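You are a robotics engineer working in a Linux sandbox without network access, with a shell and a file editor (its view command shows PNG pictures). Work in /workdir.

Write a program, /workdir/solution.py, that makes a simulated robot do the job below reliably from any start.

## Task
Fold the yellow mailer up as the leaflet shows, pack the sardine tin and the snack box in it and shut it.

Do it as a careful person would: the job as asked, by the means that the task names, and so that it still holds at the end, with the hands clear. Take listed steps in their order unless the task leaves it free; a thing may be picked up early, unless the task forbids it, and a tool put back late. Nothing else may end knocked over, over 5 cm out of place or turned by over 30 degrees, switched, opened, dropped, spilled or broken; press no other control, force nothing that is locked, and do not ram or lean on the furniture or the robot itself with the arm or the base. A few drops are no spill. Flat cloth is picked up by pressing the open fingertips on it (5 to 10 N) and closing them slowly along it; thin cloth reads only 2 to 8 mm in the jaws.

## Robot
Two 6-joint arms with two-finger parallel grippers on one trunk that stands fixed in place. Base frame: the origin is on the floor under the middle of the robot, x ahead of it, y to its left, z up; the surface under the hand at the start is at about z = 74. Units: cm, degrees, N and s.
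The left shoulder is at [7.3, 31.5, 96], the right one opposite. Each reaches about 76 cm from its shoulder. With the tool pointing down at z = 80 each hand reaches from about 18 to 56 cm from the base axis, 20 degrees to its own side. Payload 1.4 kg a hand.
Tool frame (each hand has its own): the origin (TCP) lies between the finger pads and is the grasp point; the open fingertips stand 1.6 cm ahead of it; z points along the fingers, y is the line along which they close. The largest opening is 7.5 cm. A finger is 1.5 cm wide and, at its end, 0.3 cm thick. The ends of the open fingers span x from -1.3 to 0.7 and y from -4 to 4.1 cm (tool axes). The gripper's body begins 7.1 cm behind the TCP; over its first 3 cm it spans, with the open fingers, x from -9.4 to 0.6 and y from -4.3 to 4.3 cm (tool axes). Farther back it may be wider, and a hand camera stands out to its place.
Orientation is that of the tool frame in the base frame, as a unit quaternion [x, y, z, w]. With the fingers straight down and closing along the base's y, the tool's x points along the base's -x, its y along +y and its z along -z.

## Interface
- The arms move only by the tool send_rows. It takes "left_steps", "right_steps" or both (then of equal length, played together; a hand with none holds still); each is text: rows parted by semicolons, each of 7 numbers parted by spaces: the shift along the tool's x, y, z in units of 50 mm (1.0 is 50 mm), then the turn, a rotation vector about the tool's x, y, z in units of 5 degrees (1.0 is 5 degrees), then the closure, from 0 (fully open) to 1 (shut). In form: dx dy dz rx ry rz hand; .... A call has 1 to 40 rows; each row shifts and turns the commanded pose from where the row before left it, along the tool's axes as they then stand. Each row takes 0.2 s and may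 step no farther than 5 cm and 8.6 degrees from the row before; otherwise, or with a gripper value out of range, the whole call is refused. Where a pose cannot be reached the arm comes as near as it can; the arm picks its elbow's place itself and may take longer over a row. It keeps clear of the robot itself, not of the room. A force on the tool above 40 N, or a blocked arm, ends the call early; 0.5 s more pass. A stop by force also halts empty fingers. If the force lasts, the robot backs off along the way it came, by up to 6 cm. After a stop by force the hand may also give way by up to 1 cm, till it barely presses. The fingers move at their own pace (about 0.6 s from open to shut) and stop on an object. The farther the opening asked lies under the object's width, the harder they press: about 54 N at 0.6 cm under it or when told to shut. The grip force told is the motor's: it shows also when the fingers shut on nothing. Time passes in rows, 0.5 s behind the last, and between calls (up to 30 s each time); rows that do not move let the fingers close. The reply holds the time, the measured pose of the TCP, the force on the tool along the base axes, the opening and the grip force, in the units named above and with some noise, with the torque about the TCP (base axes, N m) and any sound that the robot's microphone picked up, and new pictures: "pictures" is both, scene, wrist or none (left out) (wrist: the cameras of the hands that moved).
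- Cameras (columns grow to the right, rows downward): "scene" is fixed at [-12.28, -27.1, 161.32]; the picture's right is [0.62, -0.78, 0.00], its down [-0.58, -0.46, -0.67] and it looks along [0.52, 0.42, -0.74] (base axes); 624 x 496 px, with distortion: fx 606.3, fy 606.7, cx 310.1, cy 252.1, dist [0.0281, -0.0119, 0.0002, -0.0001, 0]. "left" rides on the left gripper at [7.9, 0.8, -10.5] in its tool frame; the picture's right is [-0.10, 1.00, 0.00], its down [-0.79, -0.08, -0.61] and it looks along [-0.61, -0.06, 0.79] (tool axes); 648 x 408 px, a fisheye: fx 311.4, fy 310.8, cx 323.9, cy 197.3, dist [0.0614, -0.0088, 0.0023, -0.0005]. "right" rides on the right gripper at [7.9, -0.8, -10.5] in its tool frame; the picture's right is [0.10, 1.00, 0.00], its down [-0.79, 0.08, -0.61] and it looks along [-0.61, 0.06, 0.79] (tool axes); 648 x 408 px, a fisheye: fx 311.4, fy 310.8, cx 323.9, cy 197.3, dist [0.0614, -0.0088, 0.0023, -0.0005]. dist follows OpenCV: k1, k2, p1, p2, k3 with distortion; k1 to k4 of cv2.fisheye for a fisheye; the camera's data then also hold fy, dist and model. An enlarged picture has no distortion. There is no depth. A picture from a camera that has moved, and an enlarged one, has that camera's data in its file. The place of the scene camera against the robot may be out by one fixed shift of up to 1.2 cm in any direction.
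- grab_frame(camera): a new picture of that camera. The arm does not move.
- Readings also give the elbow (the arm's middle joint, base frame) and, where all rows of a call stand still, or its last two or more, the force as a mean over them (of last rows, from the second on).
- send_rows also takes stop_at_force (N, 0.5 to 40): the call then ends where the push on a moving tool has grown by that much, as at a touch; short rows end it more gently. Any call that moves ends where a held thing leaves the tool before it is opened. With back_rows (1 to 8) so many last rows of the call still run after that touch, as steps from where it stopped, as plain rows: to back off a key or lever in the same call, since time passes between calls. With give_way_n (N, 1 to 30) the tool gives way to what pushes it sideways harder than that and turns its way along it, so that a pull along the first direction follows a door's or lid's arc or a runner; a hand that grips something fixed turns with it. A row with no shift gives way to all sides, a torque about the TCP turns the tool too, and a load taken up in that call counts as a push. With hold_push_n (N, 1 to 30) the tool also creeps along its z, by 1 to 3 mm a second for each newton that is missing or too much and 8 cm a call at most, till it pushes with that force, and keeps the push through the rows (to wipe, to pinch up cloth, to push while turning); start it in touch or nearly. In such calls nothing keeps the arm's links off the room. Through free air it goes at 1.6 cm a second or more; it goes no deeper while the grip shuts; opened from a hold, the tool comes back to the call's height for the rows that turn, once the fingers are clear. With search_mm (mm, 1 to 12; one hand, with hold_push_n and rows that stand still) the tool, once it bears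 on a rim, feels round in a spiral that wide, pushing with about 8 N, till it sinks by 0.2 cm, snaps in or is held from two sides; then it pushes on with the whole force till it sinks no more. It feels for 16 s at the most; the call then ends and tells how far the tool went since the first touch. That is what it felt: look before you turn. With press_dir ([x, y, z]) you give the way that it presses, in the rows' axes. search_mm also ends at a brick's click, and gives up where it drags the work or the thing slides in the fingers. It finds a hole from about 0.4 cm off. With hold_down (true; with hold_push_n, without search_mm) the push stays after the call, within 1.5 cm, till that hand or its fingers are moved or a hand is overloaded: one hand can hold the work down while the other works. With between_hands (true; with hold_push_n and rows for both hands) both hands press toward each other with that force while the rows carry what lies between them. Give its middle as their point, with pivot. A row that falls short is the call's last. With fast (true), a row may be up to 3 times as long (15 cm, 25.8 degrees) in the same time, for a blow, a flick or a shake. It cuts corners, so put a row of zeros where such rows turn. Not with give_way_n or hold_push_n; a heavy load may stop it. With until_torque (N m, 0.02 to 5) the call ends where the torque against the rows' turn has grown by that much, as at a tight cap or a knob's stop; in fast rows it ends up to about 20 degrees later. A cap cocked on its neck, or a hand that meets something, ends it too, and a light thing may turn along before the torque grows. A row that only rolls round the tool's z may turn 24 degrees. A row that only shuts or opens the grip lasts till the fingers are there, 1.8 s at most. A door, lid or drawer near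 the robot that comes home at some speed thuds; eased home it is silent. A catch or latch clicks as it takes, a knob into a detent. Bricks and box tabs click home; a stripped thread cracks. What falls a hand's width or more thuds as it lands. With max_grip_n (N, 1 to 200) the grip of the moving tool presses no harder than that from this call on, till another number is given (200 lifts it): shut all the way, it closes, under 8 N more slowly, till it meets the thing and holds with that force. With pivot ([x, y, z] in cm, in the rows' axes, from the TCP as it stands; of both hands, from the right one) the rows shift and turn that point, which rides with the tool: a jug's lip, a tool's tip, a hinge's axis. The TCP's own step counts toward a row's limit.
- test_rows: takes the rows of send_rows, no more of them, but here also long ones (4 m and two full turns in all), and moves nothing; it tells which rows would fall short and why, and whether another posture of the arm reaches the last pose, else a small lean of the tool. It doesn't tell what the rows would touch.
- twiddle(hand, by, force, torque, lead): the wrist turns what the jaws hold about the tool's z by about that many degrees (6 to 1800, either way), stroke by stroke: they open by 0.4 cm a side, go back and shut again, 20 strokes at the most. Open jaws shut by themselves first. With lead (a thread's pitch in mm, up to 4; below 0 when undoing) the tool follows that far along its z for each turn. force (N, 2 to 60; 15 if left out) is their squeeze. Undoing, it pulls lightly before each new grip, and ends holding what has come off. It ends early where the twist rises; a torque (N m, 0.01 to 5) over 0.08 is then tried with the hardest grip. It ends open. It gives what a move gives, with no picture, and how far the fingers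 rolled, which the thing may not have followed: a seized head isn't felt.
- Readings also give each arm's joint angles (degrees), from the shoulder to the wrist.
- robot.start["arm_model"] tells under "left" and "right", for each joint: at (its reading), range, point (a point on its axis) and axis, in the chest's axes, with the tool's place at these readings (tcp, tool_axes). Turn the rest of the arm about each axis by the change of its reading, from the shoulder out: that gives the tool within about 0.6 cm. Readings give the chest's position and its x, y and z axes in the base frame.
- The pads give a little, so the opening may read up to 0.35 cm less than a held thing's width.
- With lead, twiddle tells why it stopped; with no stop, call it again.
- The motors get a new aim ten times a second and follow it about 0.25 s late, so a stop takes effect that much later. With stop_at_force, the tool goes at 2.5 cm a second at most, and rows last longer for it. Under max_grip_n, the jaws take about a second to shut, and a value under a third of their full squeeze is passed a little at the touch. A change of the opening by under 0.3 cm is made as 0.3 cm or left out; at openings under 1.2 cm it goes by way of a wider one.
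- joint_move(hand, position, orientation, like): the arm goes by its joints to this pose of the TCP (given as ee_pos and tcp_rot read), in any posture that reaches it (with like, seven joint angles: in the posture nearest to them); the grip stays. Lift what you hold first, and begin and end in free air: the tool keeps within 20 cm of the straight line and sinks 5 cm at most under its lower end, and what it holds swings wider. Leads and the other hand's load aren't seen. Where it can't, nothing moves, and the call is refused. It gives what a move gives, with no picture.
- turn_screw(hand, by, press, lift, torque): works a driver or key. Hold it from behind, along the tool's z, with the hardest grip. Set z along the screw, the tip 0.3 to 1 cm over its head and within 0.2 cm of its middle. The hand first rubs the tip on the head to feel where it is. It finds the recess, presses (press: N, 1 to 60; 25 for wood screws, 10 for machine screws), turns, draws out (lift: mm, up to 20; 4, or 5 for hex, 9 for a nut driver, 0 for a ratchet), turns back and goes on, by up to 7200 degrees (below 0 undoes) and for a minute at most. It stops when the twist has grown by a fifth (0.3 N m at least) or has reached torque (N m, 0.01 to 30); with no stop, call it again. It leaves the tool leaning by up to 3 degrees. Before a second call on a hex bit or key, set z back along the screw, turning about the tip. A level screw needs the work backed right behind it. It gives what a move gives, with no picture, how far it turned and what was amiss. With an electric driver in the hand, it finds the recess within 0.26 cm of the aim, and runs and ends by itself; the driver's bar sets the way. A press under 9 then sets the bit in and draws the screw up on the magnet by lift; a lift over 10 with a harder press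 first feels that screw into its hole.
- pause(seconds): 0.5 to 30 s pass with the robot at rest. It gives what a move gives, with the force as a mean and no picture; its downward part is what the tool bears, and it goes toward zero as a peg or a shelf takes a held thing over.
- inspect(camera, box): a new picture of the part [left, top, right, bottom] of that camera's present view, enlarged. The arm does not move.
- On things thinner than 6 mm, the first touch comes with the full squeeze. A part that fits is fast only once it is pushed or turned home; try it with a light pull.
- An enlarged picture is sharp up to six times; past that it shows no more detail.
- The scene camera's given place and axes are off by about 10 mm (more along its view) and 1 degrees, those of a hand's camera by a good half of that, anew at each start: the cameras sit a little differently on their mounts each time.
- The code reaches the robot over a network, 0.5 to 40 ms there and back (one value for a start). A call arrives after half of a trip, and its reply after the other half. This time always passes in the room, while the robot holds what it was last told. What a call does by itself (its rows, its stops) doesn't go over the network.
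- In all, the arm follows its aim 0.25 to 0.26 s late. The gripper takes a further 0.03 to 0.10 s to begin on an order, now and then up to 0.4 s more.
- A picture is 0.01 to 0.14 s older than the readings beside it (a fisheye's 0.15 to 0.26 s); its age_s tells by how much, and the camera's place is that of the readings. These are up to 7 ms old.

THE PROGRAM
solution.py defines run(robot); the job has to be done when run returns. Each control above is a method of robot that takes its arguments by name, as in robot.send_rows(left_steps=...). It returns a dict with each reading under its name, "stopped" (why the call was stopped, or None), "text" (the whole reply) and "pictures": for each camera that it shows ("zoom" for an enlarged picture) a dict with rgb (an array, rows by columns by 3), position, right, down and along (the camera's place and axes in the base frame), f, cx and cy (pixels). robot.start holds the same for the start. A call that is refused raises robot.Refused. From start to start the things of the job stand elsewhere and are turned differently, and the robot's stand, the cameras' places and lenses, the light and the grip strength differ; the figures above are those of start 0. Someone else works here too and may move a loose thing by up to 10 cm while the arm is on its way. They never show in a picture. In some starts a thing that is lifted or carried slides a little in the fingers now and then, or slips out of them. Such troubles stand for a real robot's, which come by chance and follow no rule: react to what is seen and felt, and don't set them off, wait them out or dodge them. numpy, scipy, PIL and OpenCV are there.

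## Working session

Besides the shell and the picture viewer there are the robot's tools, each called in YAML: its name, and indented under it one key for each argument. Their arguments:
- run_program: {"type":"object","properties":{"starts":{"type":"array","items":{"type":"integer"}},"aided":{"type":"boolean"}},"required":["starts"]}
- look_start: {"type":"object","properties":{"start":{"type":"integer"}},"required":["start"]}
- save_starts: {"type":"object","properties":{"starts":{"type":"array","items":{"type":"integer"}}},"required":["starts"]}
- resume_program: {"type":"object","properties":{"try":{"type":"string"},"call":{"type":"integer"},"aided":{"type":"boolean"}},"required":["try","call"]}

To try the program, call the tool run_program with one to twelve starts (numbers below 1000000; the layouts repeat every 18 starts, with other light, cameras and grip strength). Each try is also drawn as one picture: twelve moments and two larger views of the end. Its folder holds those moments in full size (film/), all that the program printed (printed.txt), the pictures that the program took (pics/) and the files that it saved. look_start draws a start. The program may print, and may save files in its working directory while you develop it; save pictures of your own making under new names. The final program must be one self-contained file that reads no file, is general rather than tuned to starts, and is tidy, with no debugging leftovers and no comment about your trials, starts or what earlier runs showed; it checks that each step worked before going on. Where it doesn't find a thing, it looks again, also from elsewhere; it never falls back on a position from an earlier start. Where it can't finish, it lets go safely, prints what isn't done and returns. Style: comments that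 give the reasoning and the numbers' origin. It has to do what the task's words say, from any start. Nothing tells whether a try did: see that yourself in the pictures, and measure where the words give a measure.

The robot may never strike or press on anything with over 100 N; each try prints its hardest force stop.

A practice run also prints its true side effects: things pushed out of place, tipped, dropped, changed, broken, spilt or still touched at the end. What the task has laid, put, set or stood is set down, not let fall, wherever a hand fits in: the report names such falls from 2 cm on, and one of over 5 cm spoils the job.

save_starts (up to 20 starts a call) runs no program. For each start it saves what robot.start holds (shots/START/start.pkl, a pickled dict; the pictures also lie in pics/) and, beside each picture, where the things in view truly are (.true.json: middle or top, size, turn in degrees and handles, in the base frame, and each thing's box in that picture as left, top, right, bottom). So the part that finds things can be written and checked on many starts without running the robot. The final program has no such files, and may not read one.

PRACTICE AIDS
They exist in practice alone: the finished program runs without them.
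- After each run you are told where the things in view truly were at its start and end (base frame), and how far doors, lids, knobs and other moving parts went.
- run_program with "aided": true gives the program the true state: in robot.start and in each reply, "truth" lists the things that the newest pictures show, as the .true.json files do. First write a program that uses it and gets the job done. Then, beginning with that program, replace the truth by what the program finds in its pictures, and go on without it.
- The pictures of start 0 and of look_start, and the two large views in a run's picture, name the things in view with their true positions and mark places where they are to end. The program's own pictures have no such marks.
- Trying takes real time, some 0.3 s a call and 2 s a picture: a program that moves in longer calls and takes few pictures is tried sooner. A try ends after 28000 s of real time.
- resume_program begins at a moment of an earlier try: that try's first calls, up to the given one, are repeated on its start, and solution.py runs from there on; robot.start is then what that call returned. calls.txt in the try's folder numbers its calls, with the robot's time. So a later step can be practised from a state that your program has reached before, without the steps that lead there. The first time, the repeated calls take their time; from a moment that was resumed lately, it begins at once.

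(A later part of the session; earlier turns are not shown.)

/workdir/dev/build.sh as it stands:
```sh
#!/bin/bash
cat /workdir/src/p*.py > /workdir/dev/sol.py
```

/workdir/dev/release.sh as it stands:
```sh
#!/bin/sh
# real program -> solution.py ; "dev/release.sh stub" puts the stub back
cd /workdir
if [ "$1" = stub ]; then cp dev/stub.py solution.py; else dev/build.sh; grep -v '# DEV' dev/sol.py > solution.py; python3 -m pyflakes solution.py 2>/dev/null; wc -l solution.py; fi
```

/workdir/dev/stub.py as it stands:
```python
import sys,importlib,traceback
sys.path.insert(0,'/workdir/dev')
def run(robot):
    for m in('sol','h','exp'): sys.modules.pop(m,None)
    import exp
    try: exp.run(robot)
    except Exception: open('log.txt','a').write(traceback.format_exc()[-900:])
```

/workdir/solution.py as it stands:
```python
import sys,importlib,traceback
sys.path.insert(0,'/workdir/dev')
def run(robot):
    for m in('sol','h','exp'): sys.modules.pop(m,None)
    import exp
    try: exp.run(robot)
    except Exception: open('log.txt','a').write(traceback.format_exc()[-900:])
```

```bash
cd /workdir && dev/sm 117 141 142 143 144 145 146 147 148 149 150 151 152 2>&1 | cut -c1-220 | head -120
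```

```text
== 141
SURVEY [4, 4] rms 0.55 err [-0.96 -0.11] -0.2 cpu 2
ROOM {'far': 75, 'left': 46, 'right': -37}
TROUBLE lay the sardine tin aside | stopped in row 9 (left hand): the held thing left the tool; the commanded pose is now the measured one ['park:1660
  JOINT 59 left 74.3 [ 0.    0.08 -0.06]
SURVEY [9, 10] rms 0.81 err [-0.81  0.47] 0.3 cpu 3
SHOWN 34
SHOWN 39
DONE
END lW95 rW93 t 973
== 142
SURVEY [4, 4] rms 0.4 err [-0.14 -0.27] -0.6 cpu 2
ROOM {'far': 69, 'left': 43, 'right': -38}
SURVEY [10, 10] rms 0.61 err [-0.37 -0.02] -0.3 cpu 2
SHOWN 35
SHOWN 45
  MEASURE err(-0.17,0.05,-1.3) prior(-0.2,0.4,-1) lid 2>4.9/1.6 tuck 41>48.0/40.4 145 0.63
DONE
END lW95 rW93 t 952
== 143
SURVEY [4, 4] rms 0.53 err [0.29 0.76] 1.2 cpu 2
ROOM {'far': 69, 'left': 45, 'right': -38}
SURVEY [9, 10] rms 0.68 err [ 0.88 -0.22] 0.8 cpu 2
TROUBLE raise the front wall | stopped in row 10 (left hand): the force on the tool passed its limit at 40 N (the readings are from after the ['raise_
  JOINT 225 left 328.2 [0.   0.07 0.16]
  JOINT 257 left 394.6 [-0.05 -0.02 -0.2 ]
SHOWN 35
SHOWN 42
  MEASURE err(-0.19,-0.02,0.2) prior(0.0,0.0,1) lid 0>1.4/-0.0 tuck 0>5.9/-0.0 158 0.7
DONE
END lW94 rW94 t 1013
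== 144
SURVEY [4, 3] rms 0.46 err [-0.71 -0.66] 0.1 cpu 2
ROOM {'far': 65, 'left': 51, 'right': -33}
SURVEY [10, 9] rms 0.81 err [-0.75  0.55] -0.1 cpu 2
  MEASURE err(-0.17,0.08,-0.2) prior(0.9,0.3,-0) front 72>72.3/66.8 187 0.94
  MEASURE err(-0.29,0.25,-0.1) prior(-0.2,0.1,-0) front 72>72.3/66.8 181 0.88
SHOWN 34
SHOWN 42
  MEASURE err(-0.34,0.10,-0.8) prior(-0.1,-0.0,0) lid 1>1.0/-0.4 tuck 0>6.0/-0.1 138 0.66
DONE
END lW94 rW94 t 1019
== 145
SURVEY [4, 4] rms 0.52 err [ 0.34 -0.17] -0.4 cpu 2
ROOM {'far': 64, 'left': 39, 'right': -43}
SURVEY [10, 10] rms 0.87 err [ 0.11 -0.39] 0.2 cpu 2
TROUBLE raise the front wall | stopped in row 11 (left hand): the force on the tool passed its limit at 40 N (the readings are from after the ['raise_
  JOINT 197 left 265.1 [-0.04  0.07  0.01]
TROUBLE raise the front wall | stopped in row 10 (left hand): the force on the tool passed its limit at 40 N (the readings are from after the ['raise_
  JOINT 212 left 293.4 [-0.01  0.01  0.03]
SHOWN 33
SHOWN 42
DONE
END lW94 rW94 t 989
== 146
SURVEY [3, 4] rms 0.47 err [0.26 0.03] -0.6 cpu 1
ROOM {'far': 62, 'left': 40, 'right': -42}
SURVEY [9, 10] rms 0.83 err [ 0.22 -0.3 ] -0.1 cpu 2
SHOWN 31
SHOWN 44
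  MEASURE err(-0.14,0.00,0.2) prior(0.0,0.1,1) lid -0>0.9/-0.4 tuck 0>4.4/-0.0 135 0.66
  MEASURE err(-0.28,0.07,-0.4) prior(-0.2,-0.0,0) lid 1>3.3/0.4 tuck 41>48.0/41.9 129 0.62
DONE
END lW93 rW94 t 944
== 147
SURVEY [4, 4] rms 0.71 err [-0.3   0.63] 1.9 cpu 2
ROOM {'far': 68, 'left': 41, 'right': -42}
SURVEY [9, 10] rms 0.79 err [0.52 1.33] 2.7 cpu 2
  MEASURE err(-0.22,0.15,-0.8) prior(0.5,0.3,-1) front 69>69.5/65.5 186 0.92
  MEASURE err(-0.30,0.18,-0.8) prior(-0.2,0.1,-1) front 69>69.5/65.5 190 0.92
SHOWN 31
SHOWN 42
DONE
END rW94 t 966
== 148
SURVEY [4, 4] rms 0.8 err [0.5  0.09] 0.0 cpu 2
ROOM {'far': 66, 'left': 33, 'right': -48}
SURVEY [10, 10] rms 0.84 err [ 0.59 -0.14] 0.6 cpu 2
  JOINT 237 left 342.4 [-0.04 -0.01  0.16]
SHOWN 30
SHOWN 41
  MEASURE err(-0.18,-0.00,0.3) prior(-0.0,0.0,0) lid -0>1.1/-0.2 tuck 0>6.5/0.0 151 0.69
DONE
END lW95 rW94 t 960
== 149
SURVEY [4, 4] rms 0.63 err [-0.78 -0.33] 1.2 cpu 2
ROOM {'far': 66, 'left': 26, 'right': -51}
SURVEY [9, 10] rms 0.78 err [-0.46  0.9 ] 0.5 cpu 2
  MEASURE err(0.01,-0.06,-0.0) prior(0.3,0.1,0) front 39>72.0/62.9 164 0.89
  MEASURE err(-0.03,-0.14,-0.0) prior(0.0,-0.1,-0) front 72>72.0/62.9 171 0.9
SHOWN 34
SHOWN 38
  MEASURE err(-0.15,0.05,0.2) prior(-0.2,0.1,-0) lid 0>0.9/-0.3 tuck 0>5.0/-0.9 166 0.7
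DONE
END lW94 rW94 t 972
== 150
SURVEY [4, 4] rms 0.93 err [ 0.79 -0.74] 0.4 cpu 2
ROOM {'far': 73, 'left': 39, 'right': -43}
SURVEY [9, 10] rms 0.82 err [ 1.4  -0.32] 1.9 cpu 2
  JOINT 215 left 320.9 [ 0.04  0.01 -0.02]
  MEASURE err(-0.07,0.12,-0.4) prior(0.6,0.1,-1) front 62>61.5/66.0 187 0.96
  MEASURE err(-0.21,0.25,-0.4) prior(-0.1,0.1,-0) front 62>61.5/66.0 184 0.92
SHOWN 34
SHOWN 42
  MEASURE err(-0.43,0.08,-0.6) prior(-0.1,0.1,1) lid 0>0.6/-0.2 tuck 0>7.4/-0.0 114 0.65
  MEASURE err(-0.30,-0.04,-1.8) prior(-0.4,-0.1,-1) lid 1>2.9/1.5 tuck 41>45.3/39.2 121 0.62
DONE
END lW95 t 953
== 151
SURVEY [4, 4] rms 0.65 err [ 0.13 -1.1 ] -1.6 cpu 2
ROOM {'far': 69, 'left': 44, 'right': -39}
SURVEY [9, 10] rms 0.8 err [-0.8  -0.72] -1.6 cpu 2
  JOINT 241 left 349.4 [-0.11 -0.08  0.22]
SHOWN 35
SHOWN 43
  MEASURE err(-0.22,0.05,0.5) prior(-0.1,0.2,1) lid -1>0.6/-0.6 tuck 0>5.3/-0.0 154 0.68
DONE
END lW94 t 964
== 152
SURVEY [4, 4] rms 0.42 err [-0.94 -0.31] -0.1 cpu 2
```

```bash
cd /workdir && cp -r src bak/src117 && dev/release.sh && sed -n 1,405p solution.py
```

```text
1765 solution.py
"""Folds a mailer up from its flat blank, packs a sardine tin and a snack box in it, and shuts it.

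The order is the leaflet's: front and back wall up, ears in, side walls rolled over till their tabs
click; then the goods, the lid's wings, the tuck flap and the lid. Card springs back, so each crease is
bent beyond its angle, and then checked by fitting a model of the mailer to a picture. The arms are
soft and their readings some degrees off, so they are first calibrated on the blank's outline, and each
command leads its aim by what the load will bend.
"""
import re
from collections import namedtuple
from contextlib import suppress
from itertools import product

import cv2
import numpy as np
from scipy.ndimage import map_coordinates
from scipy.optimize import least_squares
from scipy.spatial.transform import Rotation

TABLE = 74.0


class Trouble(Exception):
    """A step did not turn out as it should."""


# ---------------------------------------------------------------- poses (cm, degrees)

def sind(a):
    return np.sin(np.radians(a))


def cosd(a):
    return np.cos(np.radians(a))


def rot(x=0.0, y=0.0, z=0.0):
    return cv2.Rodrigues(np.radians([x, y, z]))[0]


def rotvec(R):
    return Rotation.from_matrix(R[:3, :3]).as_rotvec(degrees=True)


def pose(p=(0, 0, 0), R=np.eye(3)):
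    T = np.eye(4)
    T[:3, :3], T[:3, 3] = R, p
    return T


def inv(T):
    return pose(-T[:3, :3].T @ T[:3, 3], T[:3, :3].T)


def apply(T, points):
    return np.asarray(points, float) @ T[:3, :3].T + T[:3, 3]


def twist(x):
    return pose(x[:3], rot(*x[3:]))


def flat(x, y, heading, z=TABLE):
    return pose([x, y, z], rot(z=heading))


def heading(T):
    return np.degrees(np.arctan2(T[1, 0], T[0, 0]))


def about(point, R):
    """The turn R about an axis through the point."""
    return pose(point, R) @ pose(-np.asarray(point, float))


def length(v):
    return np.linalg.norm(v, axis=-1)


# ---------------------------------------------------------------- the arms

TIP = np.array([0.1, 0, 1.6])           # middle of the fingers' ends, in the tool frame
DOWN = np.diag([-1.0, 1, -1])           # fingers straight down, closing along y
MIRROR = np.diag([1.0, -1, 1, 1])

# Links as robot.start["arm_model"] shows them: yaw, shoulder, elbow, wrist pitch, wrist side, roll.
UPPER_ARM, FOREARM, WRIST, ELBOW_KINK = 26.4, 25.22, 7.4, 13.76
HAND = np.array([4.44, 0, 16.64])
# A joint's motor yields to a load (80 N m/rad in the arm, 10 in the wrist), in degrees per N m.
GIVE = np.degrees(1 / np.array([80, 80, 80, 10, 10, 10.0]))
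# What the readings don't show, as expected value and spread: six joint offsets, the camera's
# seat, the arm's seat on the chest, and each joint's flex behind its motor in degrees per N m.
FIT_MEAN = np.r_[np.zeros(16), -1.4, 0, 0, 0.09, 0.08, 0.83, 1.5, 0.7]
FIT_SPREAD = np.r_[[1.5] * 6, [0.5] * 3, [0.9] * 3, [0.5] * 3, [0.7] * 3, 1e-3, 0.03, 0.04, 0.15, 0.3, 0.3]
# The joints' friction: so many degrees a joint stops short of its command.
FRICTION = np.array([0.12, 0.23, 0.22, 0.14, 0.15, 0.13])
MOST_TRIM = np.array([2.5, 2.5, 2.5, 7, 7, 5])          # degrees; about 8 N at the fingertips


def chain(sign, q):
    """Tool pose, and each joint's point and axis, at the joint angles q."""
    T, points, axes = pose([6, 30 * sign, 96]), [], []
    for offset, k, angle in (((0, 0, 0), 2, q[0]), ((2, 0, 0), 1, q[1]), ((0, 0, UPPER_ARM), 1, q[2] - ELBOW_KINK),
                             ((0, 0, FOREARM), 1, q[3] + ELBOW_KINK), ((0, 0, WRIST), 0, -q[4]), ((0, 0, 0), 2, q[5])):
        link, i, j = pose(offset), (k + 1) % 3, (k + 2) % 3
        link[i, i] = link[j, j] = cosd(angle)
        link[j, i] = sind(angle)
        link[i, j] = -link[j, i]
        T = T @ link
        points.append(T[:3, 3])
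        axes.append(T[:3, k] * (-1 if k == 0 else 1))
    return T @ pose(HAND), np.array(points), np.array(axes)


def joints(sign, T, offsets=0):
    """Joint angles (elbow up) for a tool pose, less the offsets, and the degrees left to the nearest limit."""
    x, z = T[:3, 0], T[:3, 2]
    wrist = apply(T, -HAND) - [6, 30 * sign, 96]
    yaw = np.arctan2(wrist[1], wrist[0])
    ahead, aside = np.array([np.cos(yaw), np.sin(yaw), 0]), np.array([-np.sin(yaw), np.cos(yaw), 0])
    pitch = np.arctan2(z @ ahead, z[2]) % (2 * np.pi)
    r, h = wrist @ ahead - 2 - WRIST * np.sin(pitch), wrist[2] - WRIST * np.cos(pitch)
    span = np.hypot(r, h)
    elbow = np.arccos(np.clip((span ** 2 - UPPER_ARM ** 2 - FOREARM ** 2) / (2 * UPPER_ARM * FOREARM), -1, 1))
    shoulder = np.arctan2(r, h) - np.arctan2(FOREARM * np.sin(elbow), UPPER_ARM + FOREARM * np.cos(elbow))
    x0 = ahead * np.cos(pitch) - [0, 0, np.sin(pitch)]
    q = np.degrees([yaw, shoulder, elbow, pitch - shoulder - elbow, np.arcsin(np.clip(z @ aside, -1, 1)),
                    np.arctan2(x @ np.cross(z, x0), x @ x0)]) + [0, 0, ELBOW_KINK, -ELBOW_KINK, 0, 0] - offsets
    return q, min(88 - abs(q[3]), 88 - abs(q[4]), 118 - abs(q[5]), 175 - q[2], 118 - q[1], 88 + q[1],
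                  (UPPER_ARM + FOREARM - span) * 10)


def weight_torques(T, points, axes):
    """The arm's own weight at each joint (N m), less its usual value, which the offsets take up."""
    centres = np.r_[(points[1:4] + points[2:5]) / 2, [apply(T, [-4, 0, -11])]]
    carried = np.array([1.2, 0.9, 0.45, 0.8]) * (np.array([1, 2, 3, 5]) >= np.arange(6)[:, None])   # kg
    lever = carried @ centres - carried.sum(1)[:, None] * points
    return 0.098 * (lever[:, 0] * axes[:, 1] - lever[:, 1] * axes[:, 0]) - [0, 11, 6, 0, 0, 0]


class Way:
    """A pose of the tool, with the jaws' gap and the force that the tool is to exert at its point pt."""

    def __init__(self, T, gap=None, force=(0, 0, 0), pt=TIP, torque=(0, 0, 0)):
        self.T, self.gap = T, gap
        self.force, self.pt, self.torque = (np.array(v, float) for v in (force, pt, torque))

    @property
    def point(self):
        return apply(self.T, self.pt)

    def but(self, **changes):
        return Way(**{**vars(self), **changes})

    def moved(self, frame):
        return Way(frame @ self.T, self.gap, frame[:3, :3] @ self.force, self.pt, frame[:3, :3] @ self.torque)

    def mirrored(self):
        m = np.array([1, -1, 1])
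        return Way(MIRROR @ self.T @ MIRROR, self.gap, m * self.force, m * self.pt, -m * self.torque)

    def toward(self, goal, t):
        """Part way to the goal: its point goes straight while the tool turns evenly."""
        R = self.T[:3, :3] @ rot(*t * rotvec(inv(self.T) @ goal.T))
        mix = [a + t * (b - a) for a, b in ((apply(self.T, goal.pt), goal.point), (self.force, goal.force),
                                            (self.torque, goal.torque), (self.gap, goal.gap), (self.pt, goal.pt))]
        return Way(pose(mix[0] - R @ goal.pt, R), mix[3], mix[1], mix[4], mix[2])


def way(point, R, gap=None, force=(0, 0, 0), pt=TIP):
    """The tool turned by R with its point pt at the given point."""
    return Way(pose(np.asarray(point, float) - R @ np.asarray(pt, float), R), gap, force, pt)


class Arm:
    """What is known of one arm. Poses are true ones, except 'read' and 'command'."""

    def __init__(self, name, reply):
        self.name, self.sign = name, 1 if name == "left" else -1
        self.fit = FIT_MEAN.copy()
        self.update(reply)
        self.mount = inv(self.read) @ camera_pose(reply["pictures"][name])
        self.rest_here(self.opening, sure=True)

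    def update(self, reply):
        self.read = pose(reply[self.name + "_ee_pos"], Rotation.from_quat(reply[self.name + "_tcp_rot"]).as_matrix())
        self.opening = reply[self.name + "_opening"]
        self.q = joints(self.sign, self.read)[0]

    def rest_here(self, gap, sure=False):
        self.command, self.sure, self.lead, self.trim = self.read, sure, np.zeros(6), np.zeros(6)
        self.aim = Way(self.true(), gap)
        self.aim_q = self.q

    def refit(self, fit):
        self.fit = fit
        self.aim = self.aim.but(T=self.model(self.aim_q, weight_torques(*chain(self.sign, self.aim_q)), fit))

    def seat(self, fit):
        root = np.array([6, 30 * self.sign, 92])
        return pose(root) @ twist(fit[12:18]) @ pose(-root)

    def model(self, q, torques, fit):
        return self.seat(fit) @ chain(self.sign, q + fit[:6] + fit[18:] * torques)[0]

    def true(self):
        """Where the tool is. The wrist's lag behind its command tells the load that bends it further."""
        lag = joints(self.sign, self.command)[0] - self.q - FRICTION * self.lead
        load = lag / GIVE * [0, 0, 0, 1, 1, 1]
        return self.model(self.q, weight_torques(*chain(self.sign, self.q)) - load, self.fit)

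    def camera(self):
        return self.true() @ self.mount @ twist(self.fit[6:12])

    def margin(self, w):
        return joints(self.sign, inv(self.seat(self.fit)) @ w.T, self.fit[:6])[1]

    def correct(self, gain):
        """Trims the command by a share of what the tool lacks to its aim, and tells that in cm."""
        now, seat = self.true(), inv(self.seat(self.fit))
        lack = joints(self.sign, seat @ self.aim.T)[0] - joints(self.sign, seat @ now)[0]
        self.trim = np.clip(self.trim + gain * lack, -MOST_TRIM, MOST_TRIM)
        return max(length(apply(now, self.aim.pt) - self.aim.point), 0.15 * length(rotvec(inv(now) @ self.aim.T)))

    def readings_for(self, w):
        """The joints' readings when the tool is at w and exerts its force, and the load on each joint."""
        q = joints(self.sign, inv(self.seat(self.fit)) @ w.T)[0]
        T, points, axes = chain(self.sign, q)
        load = (axes * (np.cross(apply(T, w.pt) - points, w.force) / 100 + w.torque)).sum(1)
        return q - self.fit[:6] - self.fit[18:] * (weight_torques(T, points, axes) - load), load

    def rows_to(self, w):
        """Rows that take the tool to w. The command leads by the load's give and by the friction."""
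        q, load = self.readings_for(w)
        self.lead = np.clip(self.lead + (q - self.aim_q) / 0.3, -1, 1)
        goal = chain(self.sign, q + GIVE * load + FRICTION * self.lead + self.trim)[0]
        if joints(self.sign, goal)[1] < min(0.5, joints(self.sign, self.command)[1] - 0.3):
            raise Trouble(f"the {self.name} arm can't reach there")
        step = inv(self.command) @ goal
        self.command, self.aim, self.aim_q = goal, w, q
        return step


class Rig:
    """Both arms, moved together along lists of ways."""

    def __init__(self, robot):
        self.robot, self.reply, self.clicks = robot, robot.start, 0
        self.left, self.right = self.arms = [Arm(name, robot.start) for name in ("left", "right")]

    def call(self, control, **arguments):
        try:
            reply = getattr(self.robot, control)(**arguments)
        except self.robot.Refused as refusal:
            for arm in self.arms:
                arm.rest_here(arm.aim.gap)
            raise Trouble(f"{control} was refused: {refusal}") from None
        self.clicks += reply["text"].count("click")
        if "left_ee_pos" in reply:
            self.reply = reply
            for arm in self.arms:
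                arm.update(reply)
                # After a stop, or a row that fell short, the robot takes the pose that it has for the commanded one.
                if arm.name + "_steps" in arguments and (reply["stopped"] or "out of reach" in reply["text"]):
                    arm.rest_here(arm.aim.gap)
        return reply

    def move(self, plan, step=3.0, turn=6.0, still=0, **options):
        """plan: {arm: way or ways}, played together, at most step cm and turn degrees a row."""
        plan = {arm: ways if isinstance(ways, list) else [ways] for arm, ways in plan.items()}
        before = {arm: dict(vars(arm)) for arm in plan}
        rows, ends = {arm: [] for arm in plan}, []
        try:
            for i in range(max(map(len, plan.values()))):
                self.add_leg({arm: ways[min(i, len(ways) - 1)] for arm, ways in plan.items()}, step, turn, rows)
                ends.append(max(map(len, rows.values())))
        except Trouble:
            for arm in plan:
                vars(arm).update(before[arm])
            raise
        for arm in plan:
            rows[arm] += [self.row(np.eye(4), arm.aim.gap)] * still
        for first in range(0, len(rows[arm]), 40):
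            reply = self.call("send_rows", **{arm.name + "_steps": ";".join(text[first:first + 40])
                                              for arm, text in rows.items()}, **options)
            slip = re.search(r"row (\d+) \((\w+) hand\).*left the tool", reply["stopped"] or "")
            if slip and getattr(self, slip[2]).aim.gap > 0:         # half-open jaws only guide the card: the stroke goes on
                arm, leg = getattr(self, slip[2]), np.searchsorted(ends, first + int(slip[1]))
                arm.aim = arm.aim.but(gap=arm.opening)
                return self.move({arm: ways[min(leg, len(ways) - 1):] for arm, ways in plan.items()}, step, turn, still, **options)
            if reply["stopped"] or "out of reach" in reply["text"]:
                raise Trouble(reply["stopped"] or "an arm could not go on")

    def fly(self, arm, ways):
        """Fast, through free air: straight, or by the joints where a straight line would leave their ranges."""
        path, seat, shares = [arm.aim.but(force=[0, 0, 0], torque=[0, 0, 0])], arm.seat(arm.fit), np.arange(1, 8) / 8
        for w in ways if isinstance(ways, list) else [ways]:
            last, w = path[-1], w.but(gap=path[-1].gap if w.gap is None else w.gap)
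            if min(arm.margin(last.toward(w, t)) for t in shares) < min(4, arm.margin(last), arm.margin(w)):
                a, b = (joints(arm.sign, inv(seat) @ v.T)[0] for v in (last, w))
                path += [Way(seat @ chain(arm.sign, a + t * (b - a))[0], w.gap) for t in shares]
            path.append(w)
        arm.trim = np.zeros(6)
        self.move({arm: path[1:]}, step=4, turn=8)
        # Rows are steps, so an error in the command, as after a stop, would stay. A move by the joints names the pose
        # itself. In free air the tool otherwise trails its command by less than 1 cm and 2 degrees.
        lag = inv(arm.command) @ arm.read
        if not arm.sure or length(lag[:3, 3]) > 1.2 or length(rotvec(lag)) > 2.5:
            self.call("joint_move", hand=arm.name, position=arm.command[:3, 3].tolist(), like=list(self.reply[arm.name + "_joint angles"]),
                      orientation=Rotation.from_matrix(arm.command[:3, :3]).as_quat().tolist())
            arm.sure = True

    def settle(self, plan, tries=3, within=0.15, gain=0.7, **options):
        """As move, and then makes up for what friction and loads keep the tools short of their aims."""
        for _ in range(tries):
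            self.move(plan, **options)
            plan = {arm: arm.aim for arm in plan}
            if max([arm.correct(gain) for arm in plan]) < within:
                break

    def jaws(self, arm, gap, force=200):
        """Opens or shuts the jaws, and waits till they stand still: under a light grip they are slow."""
        arm.aim = arm.aim.but(gap=gap)
        for _ in range(5):
            before = arm.opening
            self.call("send_rows", **{arm.name + "_steps": self.row(np.eye(4), gap)}, max_grip_n=force)
            if min(abs(arm.opening - before), abs(arm.opening - gap)) < 0.1:
                return

    def add_leg(self, goals, step, turn, rows):
        starts = {arm: arm.aim for arm in goals}
        goals = {arm: w if w.gap is not None else w.but(gap=arm.aim.gap) for arm, w in goals.items()}
        count = max(max(length(w.point - apply(starts[arm].T, w.pt)) / step,
                        length(rotvec(inv(starts[arm].T) @ w.T)) / turn) for arm, w in goals.items())
        count = max(1, int(np.ceil(count - 1e-6)))
        for k in range(1, count + 1):
            steps = {arm: arm.rows_to(starts[arm].toward(w, k / count)) for arm, w in goals.items()}
            # A change of the lead may make a row too long (5 cm, 8.6 degrees): it is split.
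            parts = 1 + int(max(max(length(D[:3, 3]) / 4.9, length(rotvec(D)) / 8.5) for D in steps.values()))
            for arm, D in steps.items():
                R = rot(*rotvec(D) / parts)
                rows[arm] += [self.row(pose(np.linalg.matrix_power(R.T, n) @ D[:3, 3] / parts, R), arm.aim.gap)
                              for n in range(parts)]

    @staticmethod
    def row(step, gap):
        return " ".join(f"{v:.6f}" for v in (*step[:3, 3] / 5, *rotvec(step) / 5, np.clip(1 - gap / 7.5, 0, 1)))


# ---------------------------------------------------------------- the mailer
# Its frame: origin under the middle of the floor, X toward the lid, Y to the left. The sizes
# are measured on the flat blank; a crease turns about the middle of the card's thickness.

CARD = 0.3
HALF_X, RIM, LID_CREASE, TUCK_CREASE = 6.15, 6.4, 12.44, 24.36


def symmetric(half):
    return half + [(x, -y) for x, y in half[::-1] if y]


# name: (parent, a point of the crease, direction away from the crease, outline). The floor's "crease" is the
# back one: the mailer can tip about it, since a half-raised lid weighs as much as all the rest.
PANELS = {
    "floor": (None, (HALF_X, 0), (-1, 0), symmetric([(-HALF_X, 10.32), (HALF_X, 10.32)])),
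    "front": ("floor", (-HALF_X, 0), (-1, 0),
              symmetric([(-11.31, 0), (-11.45, 0.55), (-11.85, 0.95), (-12.4, 1.1), (-12.4, 10.03), (-HALF_X, 10.03)])),
    "back": ("floor", (HALF_X, 0), (1, 0), symmetric([(HALF_X, 10.03), (LID_CREASE, 10.03)])),
    "lid": ("back", (LID_CREASE, 0), (1, 0), symmetric([(LID_CREASE, 9.25), (TUCK_CREASE, 9.25)])),
    "tuck": ("lid", (TUCK_CREASE, 0), (1, 0),
             symmetric([(TUCK_CREASE, 8.76), (28.0, 8.75), (28.75, 8.57), (29.49, 8.09), (29.93, 7.4), (30.12, 6.65)])),
}
SIDE_PANELS = {
    "front ear": ("front", (-HALF_X, 10), [(-12.19, 10), (-11.96, 13.25), (-10.6, 15.71), (-6.85, 15.71),
                                           (-6.47, 15.35), (-6.47, 10)]),
    "back ear": ("back", (HALF_X, 10), [(6.47, 10), (6.47, 15.35), (6.85, 15.71), (10.66, 15.71), (12.04, 13.25),
                                        (12.25, 10)]),
    "outer": ("floor", (0, 10.32), [(-6.3, 10.32), (-6.3, 16.65), (6.3, 16.65), (6.3, 10.32)]),
    "top": ("outer", (0, 16.63), [(-5.87, 16.63), (-5.87, 17.31), (5.87, 17.31), (5.87, 16.63)]),
    "inner": ("top", (0, 17.31), [(-5.87, 17.31), (-5.57, 23.37), (-4.55, 23.37), (-4.4, 23.75), (-2.1, 23.75),
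                                  (-1.95, 23.37), (1.95, 23.37), (2.1, 23.75), (4.4, 23.75), (4.55, 23.37),
                                  (5.57, 23.37), (5.87, 17.31)]),
    "wing": ("lid", (LID_CREASE, 9.21), [(12.7, 9.21), (12.9, 10.15), (13.29, 11.03), (13.99, 11.91), (15.04, 12.86),
                                         (16.49, 13.85), (17.8, 14.59), (21.88, 14.59), (23.74, 9.21)]),
}
PANELS.update({f"{side} {name}": (f"{side} {parent}" if parent in SIDE_PANELS else parent, (x, sign * y), (0, sign),
                                  [(a, sign * b) for a, b in outline])
               for side, sign in (("left", 1), ("right", -1))
               for name, (parent, (x, y), outline) in SIDE_PANELS.items()})


def fold(angles):
    """For each panel, the motion that takes it from its place in the flat blank to its folded place."""
    placed = {None: np.eye(4)}
    for name, (parent, crease, (dx, dy), _) in PANELS.items():
        a = angles.get(name, 0)
        placed[name] = placed[parent] @ about([*crease, CARD / 2], rot(a * dy, -a * dx)) if a else placed[parent]
    return placed


def on_panel(name, angles, x, y, off=0.0):
    """The point (x, y) of the flat blank when folded, off cm away from the panel's outer face."""
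    return apply(fold(angles)[name], [x, y, -off])
```

```bash
cd /workdir && sed -n 405,730p solution.py
```

```text
# ---------------------------------------------------------------- seeing

def camera_pose(picture):
    axes = np.array([picture["right"], picture["down"], picture["along"]]).T
    return pose(picture["position"], Rotation.from_matrix(axes).as_matrix())


# The bench as a map: x and y of its cells, 1 cm each.
MAP_X, MAP_Y = np.arange(-10.0, 96), np.arange(-75.0, 76)


MAT = np.float32([0.82, 1, 0.84])           # the bench mat's red, green and blue, as shares of its green


def balanced(rgb):
    """The picture smoothed, rid of its camera's colour cast, and brightened if it is dim."""
    rgb = cv2.GaussianBlur(rgb.astype(np.float32), (0, 0), 0.7)
    tint = rgb / (rgb[..., 1:2] + 1e-6)
    mat = (np.abs(tint - MAT).max(2) < 0.11) & (rgb[..., 1] > 45)
    if mat.mean() > 0.05:
        rgb *= MAT / np.median(tint[mat], 0)
    return rgb * np.float32(max(1, 200 / np.percentile(rgb.max(2), 95)))


class View:
    """A picture, the pose of its camera, and which of its pixels have which thing's colour."""

    def __init__(self, picture, arm=None):
        self.lens, self.arm = picture, arm
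        self.camera, self.q = (arm.camera(), arm.q) if arm else (camera_pose(picture), None)
        self.blank = None       # the flat blank's frame as this camera saw it, and at which of its places
        self.rgb = balanced(picture["rgb"])
        hue, saturation, value = np.moveaxis(cv2.cvtColor(self.rgb, cv2.COLOR_RGB2HSV), -1, 0)
        # Card in the shade of card is orange; wood has that hue too, but is paler.
        self.yellow = (hue > np.where(saturation > 0.75, 24, 33)) & (hue < 68) & (saturation > 0.55) & (value > 40)
        self.green = (hue > 80) & (hue < 175) & (saturation > 0.1) & (saturation < 0.6) & (value > 45)
        self.blue = ((hue > 200) & (hue < 240) & (value > 70)) * saturation
        self.red = (((hue < 13) | (hue > 340)) & (value > 30)) * saturation
        self.dark = (value < 85) & ~(self.yellow | self.green)          # a hand, mostly

    def project(self, points, camera=None):
        x, y, z = np.moveaxis(apply(inv(self.camera if camera is None else camera), points), -1, 0)
        k, r = self.lens.get("dist", np.zeros(5)), np.hypot(x, y) + 1e-9
        if self.lens.get("model") == "fisheye":
            t = np.arctan2(r, z)
            scale = t * np.polyval([k[3], k[2], k[1], k[0], 1], t * t) / r
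        else:
            z = np.maximum(z, 0.7 * r)          # what lies far outside stays outside
            scale = np.polyval([k[1], k[0], 1], (r / z) ** 2) / z
        f = self.lens["f"]
        return np.stack([f * x * scale + self.lens["cx"], self.lens.get("fy", f) * y * scale + self.lens["cy"]], -1)

    def at(self, layer, points):
        """The layer's values where the points show; 0 outside the picture."""
        return self.at_pixels(layer, self.project(points))

    @staticmethod
    def at_pixels(layer, u):
        return map_coordinates(layer.astype(np.float32), [u[..., 1], u[..., 0]], order=1)

    def from_above(self, layer, z=TABLE, xs=MAP_X, ys=MAP_Y):
        return self.at(layer, np.stack([*np.meshgrid(xs, ys, indexing="ij"), np.full((len(xs), len(ys)), z)], -1))


def footprint(frame, xs=MAP_X, ys=MAP_Y):
    """The cells that the flat blank covers."""
    return panel_at(apply(inv(frame), np.stack([*np.meshgrid(xs, ys, indexing="ij"), np.zeros((len(xs), len(ys)))], -1))) >= 0


def draw_panels():
    """The flat blank at 20 pixels a cm, each panel drawn with its number."""
    image = np.full((1400, 1400), -1, np.int16)
    for number, (*_, outline) in enumerate(PANELS.values()):
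        cv2.fillPoly(image, [np.round(np.array(outline)[:, ::-1] * 20 + 700).astype(np.int32)], number)
    return image


def panel_at(points):
    i = np.clip(np.round(points[..., :2] * 20 + 700), 0, 1399).astype(int)
    return PANEL_IMAGE[i[..., 0], i[..., 1]]


def edge_samples():
    """Points every 0.6 cm along all panels' edges: panel's number, point, direction, outward direction."""
    found = []
    for number, (*_, outline) in enumerate(PANELS.values()):
        corners = np.c_[outline, np.zeros(len(outline))]
        sense = np.sign(np.cross(corners, np.roll(corners, -1, 0))[:, 2].sum())
        for a, b in zip(corners, np.roll(corners, -1, 0)):
            along = (b - a) / length(b - a)
            for t in np.linspace(0, 1, int(length(b - a) / 0.6) + 2)[1:-1]:
                found.append((number, a + t * (b - a), along, sense * np.cross(along, [0, 0, 1])))
    return [np.array(column) for column in zip(*found)]


PANEL_IMAGE = draw_panels()
EDGE_PANEL, EDGE_POINT, EDGE_ALONG, EDGE_OUT = edge_samples()


def find_blank(views, near=None):
    """The flat blank's frame to 1 cm and 2 degrees: its shape is to be yellow, a band round it not."""
    seen = np.clip(sum(v.from_above(1.0 * v.yellow - v.green, TABLE + CARD) for v in views), -1, 1).astype(np.float32)
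    cells, best = np.arange(-34.0, 35), (-np.inf,)
    for angle in np.arange(-180, 180, 4) if near is None else heading(near) + np.arange(-30, 31, 3):
        inside = footprint(flat(0, 0, angle), cells, cells).astype(np.float32)
        score = cv2.filter2D(seen, -1, 2 * inside - cv2.dilate(inside, np.ones((7, 7))), borderType=cv2.BORDER_CONSTANT)
        i, j = np.unravel_index(score.argmax(), score.shape)
        best = max(best, (score[i, j] / inside.sum(), MAP_X[i], MAP_Y[j], angle))
    return flat(*best[1:]) if best[0] > 0.4 else None


class Item:
    """One of the goods. Both are 2 cm high; patch is the size of what has its colour, seen from above."""

    def __init__(self, name, colour, patch, width, grip, coloured_sides):
        self.name, self.colour, self.patch, self.width, self.grip = name, colour, patch, width, grip
        self.coloured_sides, self.frame = coloured_sides, None


def colour_patches(view, colour, z):
    """Outlines, seen from above at the height z, of what has the colour, and whether they take in its upright sides.

    The colour may be full or, as under glare, faint. Upright sides have under 0.6 of a top's light, which parts it from a can beside it."""
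    xs, ys = np.arange(12, 85, 0.15), np.arange(-65, 75, 0.15)
    strength, light = (view.from_above(layer, z, xs, ys) for layer in (getattr(view, colour), view.rgb.max(2)))
    light *= strength > 0.33
    lit = light > 0.7 * cv2.dilate(cv2.erode(light, np.ones((3, 3))), np.ones((121, 121)))
    for mask, sides in ((strength > 0.33, True), (strength > 0.14, True), (lit, False)):
        mask = cv2.morphologyEx(mask.astype(np.uint8), cv2.MORPH_OPEN, np.ones((3, 3)))
        for contour in cv2.findContours(cv2.morphologyEx(mask, cv2.MORPH_CLOSE, np.ones((9, 9))), cv2.RETR_EXTERNAL,
                                        cv2.CHAIN_APPROX_SIMPLE)[0]:
            j, i, columns, rows = cv2.boundingRect(contour)
            if 25 < cv2.contourArea(contour) * 0.15 ** 2 < 200 and (strength[i:i + rows, j:j + columns] > 0.33).mean() > 0.08:
                yield (cv2.convexHull(contour)[:, 0, ::-1] * 0.15 + [xs[0], ys[0]]).astype(np.float32), sides


def find_item(view, item, level=0.0, expected=False):
    """The item's frame, with X along it, and how doubtful that is, by its size and distance; None if it doesn't show whole."""
    eye, z, found = view.camera[:3, 3], TABLE + level + 2, []
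    for shape, sides in colour_patches(view, item.colour, z):
        if sides and item.coloured_sides:           # the top is where the outline, laid on the top's and on the foot's level, overlaps
            foot = (eye[:2] + (shape - eye[:2]) * (eye[2] - z + 2) / (eye[2] - z)).astype(np.float32)
            area, shape = cv2.intersectConvexConvex(shape, foot)
            if area < 20:
                continue
        (x, y), (a, b), angle = cv2.minAreaRect(shape)
        frame = flat(x, y, angle if a > b else angle + 90, TABLE + level)
        off = max(abs(max(a, b) - item.patch[0]), abs(min(a, b) - item.patch[1]))
        if expected and length(item.frame[:2, 3] - [x, y]) < 7:
            off /= 2
        else:
            # A can's side may have the same size and colour, but its lid, not the bench, shows behind it.
            around = [[7.2 * np.clip(1.5 * cosd(t), -1, 1), 4 * np.clip(1.5 * sind(t), -1, 1), 2] for t in range(0, 360, 9)]
            usual = view.green | view.yellow | view.dark | (getattr(view, item.colour) > 0.33)
            off += 5 * (1 - view.at(usual, apply(frame, around)).mean()) + 9 * (length(eye[:2] - [x, y]) > 1.7 * (eye[2] - z))
        if off < 0.8 + 0.012 * length(eye - frame[:3, 3]):
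            found.append((off + length(eye - frame[:3, 3]) / 30, frame))
    return min(found, key=lambda f: f[0])[::-1] if found else None


def panel_frames(angles):
    placed = fold(angles)
    return np.array([placed[name] for name in PANELS])


def outline(frames, eye):
    """The edge samples that stand against the background as seen from the eye (mailer's frame)."""
    F = frames[EDGE_PANEL]
    along, out = (np.einsum("nij,nj->ni", F[:, :3, :3], v) for v in (EDGE_ALONG, EDGE_OUT))
    ray = np.einsum("nij,nj->ni", F[:, :3, :3], EDGE_POINT) + F[:, :3, 3] - eye
    facing = (ray * F[:, :3, 2]).sum(1) / length(ray)
    flat_points = EDGE_POINT + np.outer(facing < 0, [0, 0, CARD])        # on the face that is seen
    ray += F[:, :3, 2] * flat_points[:, 2:]
    side = np.cross(ray, along)
    side *= (np.sign((side * out).sum(1)) / length(side))[:, None]
    free = np.abs(facing) > 0.2
    for number, frame in enumerate(frames):
        start = apply(inv(frame), eye)
        for offset in (0.35, 0.8):
            d = (ray + offset * side) @ frame[:3, :3]
            t = (CARD / 2 - start[2]) / (d[:, 2] + 1e-9)
            free &= (t < 0) | (panel_at(start + t[:, None] * d) != number)
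    return EDGE_PANEL[free], flat_points[free], side[free]


def mismatches(view, frames, angles):
    """For each frame, the number of pixels that are yellow outside the mailer's model, or neither yellow nor a hand inside it."""
    F = panel_frames(angles)[EDGE_PANEL]
    points = np.einsum("nij,nj->ni", F[:, :3, :3], EDGE_POINT + [0, 0, CARD / 2]) + F[:, :3, 3]
    gain, counts = (~(view.yellow | view.dark)).astype(np.int8) - view.yellow, []
    for frame in frames:
        inside, pixels = np.zeros(gain.shape, np.uint8), np.round(view.project(apply(frame, points))).astype(np.int32)
        for number in range(len(PANELS)):
            cv2.fillPoly(inside, [pixels[EDGE_PANEL == number]], 1)
        counts.append(gain[inside.view(bool)].sum(dtype=int))
    return np.array(counts) + view.yellow.sum()


def scan_angles(view, frame, angles, creases):
    """Tries each crease at every 8 degrees. Where the picture doesn't tell, it keeps its expected angle."""
    for name in creases:
        best = min((angles[name], *range(0, 105, 8)),
                   key=lambda a: mismatches(view, [frame], {**angles, name: a})[0] + 150 * (a != angles[name]))
        angles = {**angles, name: best}
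    return angles


def find_edges(view, pixels, normals, reach):
    """Where, within reach along each normal, the card's yellow ends against something that is no hand."""
    s = np.arange(-reach - 4, reach + 4.01, 0.5)
    line = pixels[:, None] + s[None, :, None] * normals[:, None]
    R, G, B = (map_coordinates(view.rgb[..., c], [line[..., 1], line[..., 0]], order=1, cval=np.nan) for c in range(3))
    yellow = np.minimum(R, G) - B
    inner, outer = np.s_[:, :-16], np.s_[:, 16:]
    drop = np.nan_to_num(yellow[:, 6:-10] - yellow[:, 10:-6]) * (yellow[inner] > 35) * (yellow[outer] < 0.35 * yellow[inner])
    drop *= (G[outer] > 0.45 * G[inner]) | (G[outer] > 1.15 * R[outer])
    k, i = np.clip(drop.argmax(1), 1, drop.shape[1] - 2), np.arange(len(pixels))
    a, b, c = drop[i, k - 1], drop[i, k], drop[i, k + 1]
    found = (b > 14) & (a > 0) & (c > 0) & (b >= a) & (b >= c)
    return pixels + (s[8:-8][k] + 0.25 * (a - c) / np.where(found, a - 2 * b + c - 1e-6, 1))[:, None] * normals, found


# count: how many of the outline's points lie on an edge in the picture; share: of all that are in sight.
Fit = namedtuple("Fit", "frame angles count share")


def fit_outline(view, frame, angles, spread, loose, reaches):
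    """Moves the mailer's frame and its loose creases till its outline lies on the picture's edges.

    spread (x, y, z, three turns) and loose {crease: degrees} tell how far off these may be."""
    x, spread = np.zeros(6 + len(loose)), np.r_[spread, list(loose.values())]

    def model(x):
        return frame @ twist(x[:6]), {**angles, **{name: angles[name] + d for name, d in zip(loose, x[6:])}}

    def show(x, panels, points, shift=0):
        moved, turned = model(x)
        F = panel_frames(turned)[panels]
        return view.project(apply(moved, np.einsum("nij,nj->ni", F[:, :3, :3], points) + F[:, :3, 3] + shift))

    for reach in reaches:
        moved, turned = model(x)
        panels, points, sides = outline(panel_frames(turned), apply(inv(moved), view.camera[:3, 3]))
        pixels = show(x, panels, points)
        normals = show(x, panels, points, 0.05 * sides) - pixels
        normals /= length(normals)[:, None]
        edges, found = find_edges(view, pixels, normals, reach)
        in_sight = np.minimum(*(view.at_pixels(~view.dark, pixels + k * normals) for k in (-4, 5))) > 0.5
        panels, points, edges, normals = panels[found], points[found], edges[found], normals[found]
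        soft = max(0.5, reach / 6)
        for _ in range(4):          # Gauss-Newton; points far off count less
            pixels = show(x, panels, points)
            miss = ((edges - pixels) * normals).sum(1)
            J = np.array([((show(x + 0.01 * e, panels, points) - pixels) * normals).sum(1) / 0.01 for e in np.eye(len(x))]).T
            weight = 1 / (1 + (miss / soft) ** 2) / (3 * soft) ** 2         # neighbouring points err together
            H = J.T @ (J * weight[:, None]) + np.diag(spread ** -2.0)
            x = x + np.linalg.solve(H, J.T @ (weight * miss) - x / spread ** 2)
    count = int((np.abs(miss) < 1.5).sum())
    return Fit(*model(x), count, count / max(1, (in_sight | found).sum()))


def fit_blank(view, frame):
    """The flat blank as a camera sees it that may be turned by up to 14 degrees from its reading."""
    def fit_from(frame):
        return fit_outline(view, frame, {}, [3, 3, 3, 6, 6, 6], {}, (48, 24, 12, 6, 3))

    fit = fit_from(frame)
    if fit.share < 0.7:
        around = [view.camera @ pose(R=rot(*turn)) @ inv(view.camera) @ frame for turn in product(range(-12, 13, 4), range(-12, 13, 4), (-6, 0, 6))]
        fit = max([fit] + [fit_from(around[i]) for i in np.argsort(mismatches(view, around, {}))[:3]], key=lambda f: f.count)
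    return fit


def find_fingertips(views, mount, opening):
    """Each open finger's end in the tool frame and in the picture. Of all the pictures only the fingers stay dark."""
    bright, tips = np.percentile([v.rgb[..., 1] for v in views], 75, axis=0).astype(np.float32), []
    for sign in (1, -1):
        point = np.array([0.65, sign * (opening / 2 + 0.1), 1.55])
        u, v = np.round(views[0].project(point, mount)).astype(int) - 75         # 3.5 cm around where it should show
        patch = cv2.resize(bright[v:v + 170, u:u + 150], None, fx=6, fy=6)
        blobs = cv2.connectedComponents((patch < (np.percentile(patch[-240:], 8) + np.median(patch[:450])) / 2).astype(np.uint8))[1]
        if blobs[-1].any():
            finger = blobs == np.bincount(blobs[-1][blobs[-1] > 0]).argmax()
            row = np.flatnonzero(finger.any(1))[0]
            column = np.nonzero(finger[row:row + 12])[1].mean()
            tips.append((point, np.array([u + (column + 0.5) / 6 - 0.5, v + row / 6 - 0.5])))
    return tips


def calibrate(arms, views, places):
    """Fits both arms to what their cameras saw of the blank, and gives the blank's places more exactly."""
    views = {arm: [view for view in views if view.arm is arm] for arm in arms}
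    tips = {arm: find_fingertips(views[arm], arm.mount, 7.5) for arm in arms}
    weights = {view: weight_torques(*chain(arm.sign, view.q)) for arm in arms for view in views[arm]}

    def blanks(x):
        return [frame @ flat(*d, 0) for frame, d in zip(places, x[48:].reshape(-1, 3))]

    def misses(x):
        out, where = [0.1 * x[48:]], blanks(x)
        for arm, fit in zip(arms, x[:48].reshape(2, 24)):
            mount = arm.mount @ twist(fit[6:12])
            for view in views[arm]:
                if view.blank:
                    D = inv(arm.model(view.q, weights[view], fit)) @ where[view.blank[1]] @ inv(mount @ view.blank[0])
                    out += [D[:3, 3] / 0.06, np.degrees(cv2.Rodrigues(D[:3, :3])[0].ravel()) / 0.15]
            out += [(fit - FIT_MEAN) / FIT_SPREAD] + [(views[arm][0].project(p, mount) - pixel) / 0.5 for p, pixel in tips[arm]]
        return np.concatenate(out)

    best = least_squares(misses, np.concatenate([arm.fit for arm in arms] + [np.zeros(3 * len(places))]),
                         loss="soft_l1", f_scale=3, max_nfev=15)
    if np.mean(best.fun ** 2) > 4:
        raise Trouble("the views of the blank don't agree")
    for arm, fit in zip(arms, best.x[:48].reshape(2, 24)):
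        arm.refit(fit)
        for view in views[arm]:
            view.camera = arm.model(view.q, weights[view], fit) @ arm.mount @ twist(fit[6:12])
    return blanks(best.x)


# ---------------------------------------------------------------- strokes
# All in the mailer's frame and for the left hand; the right hand's are their mirror images.

def across(lean=0.0, pitch=0.0):
    """Jaws closing along X. The wrist leans to the hand's own side and, by pitch, toward the lid."""
```

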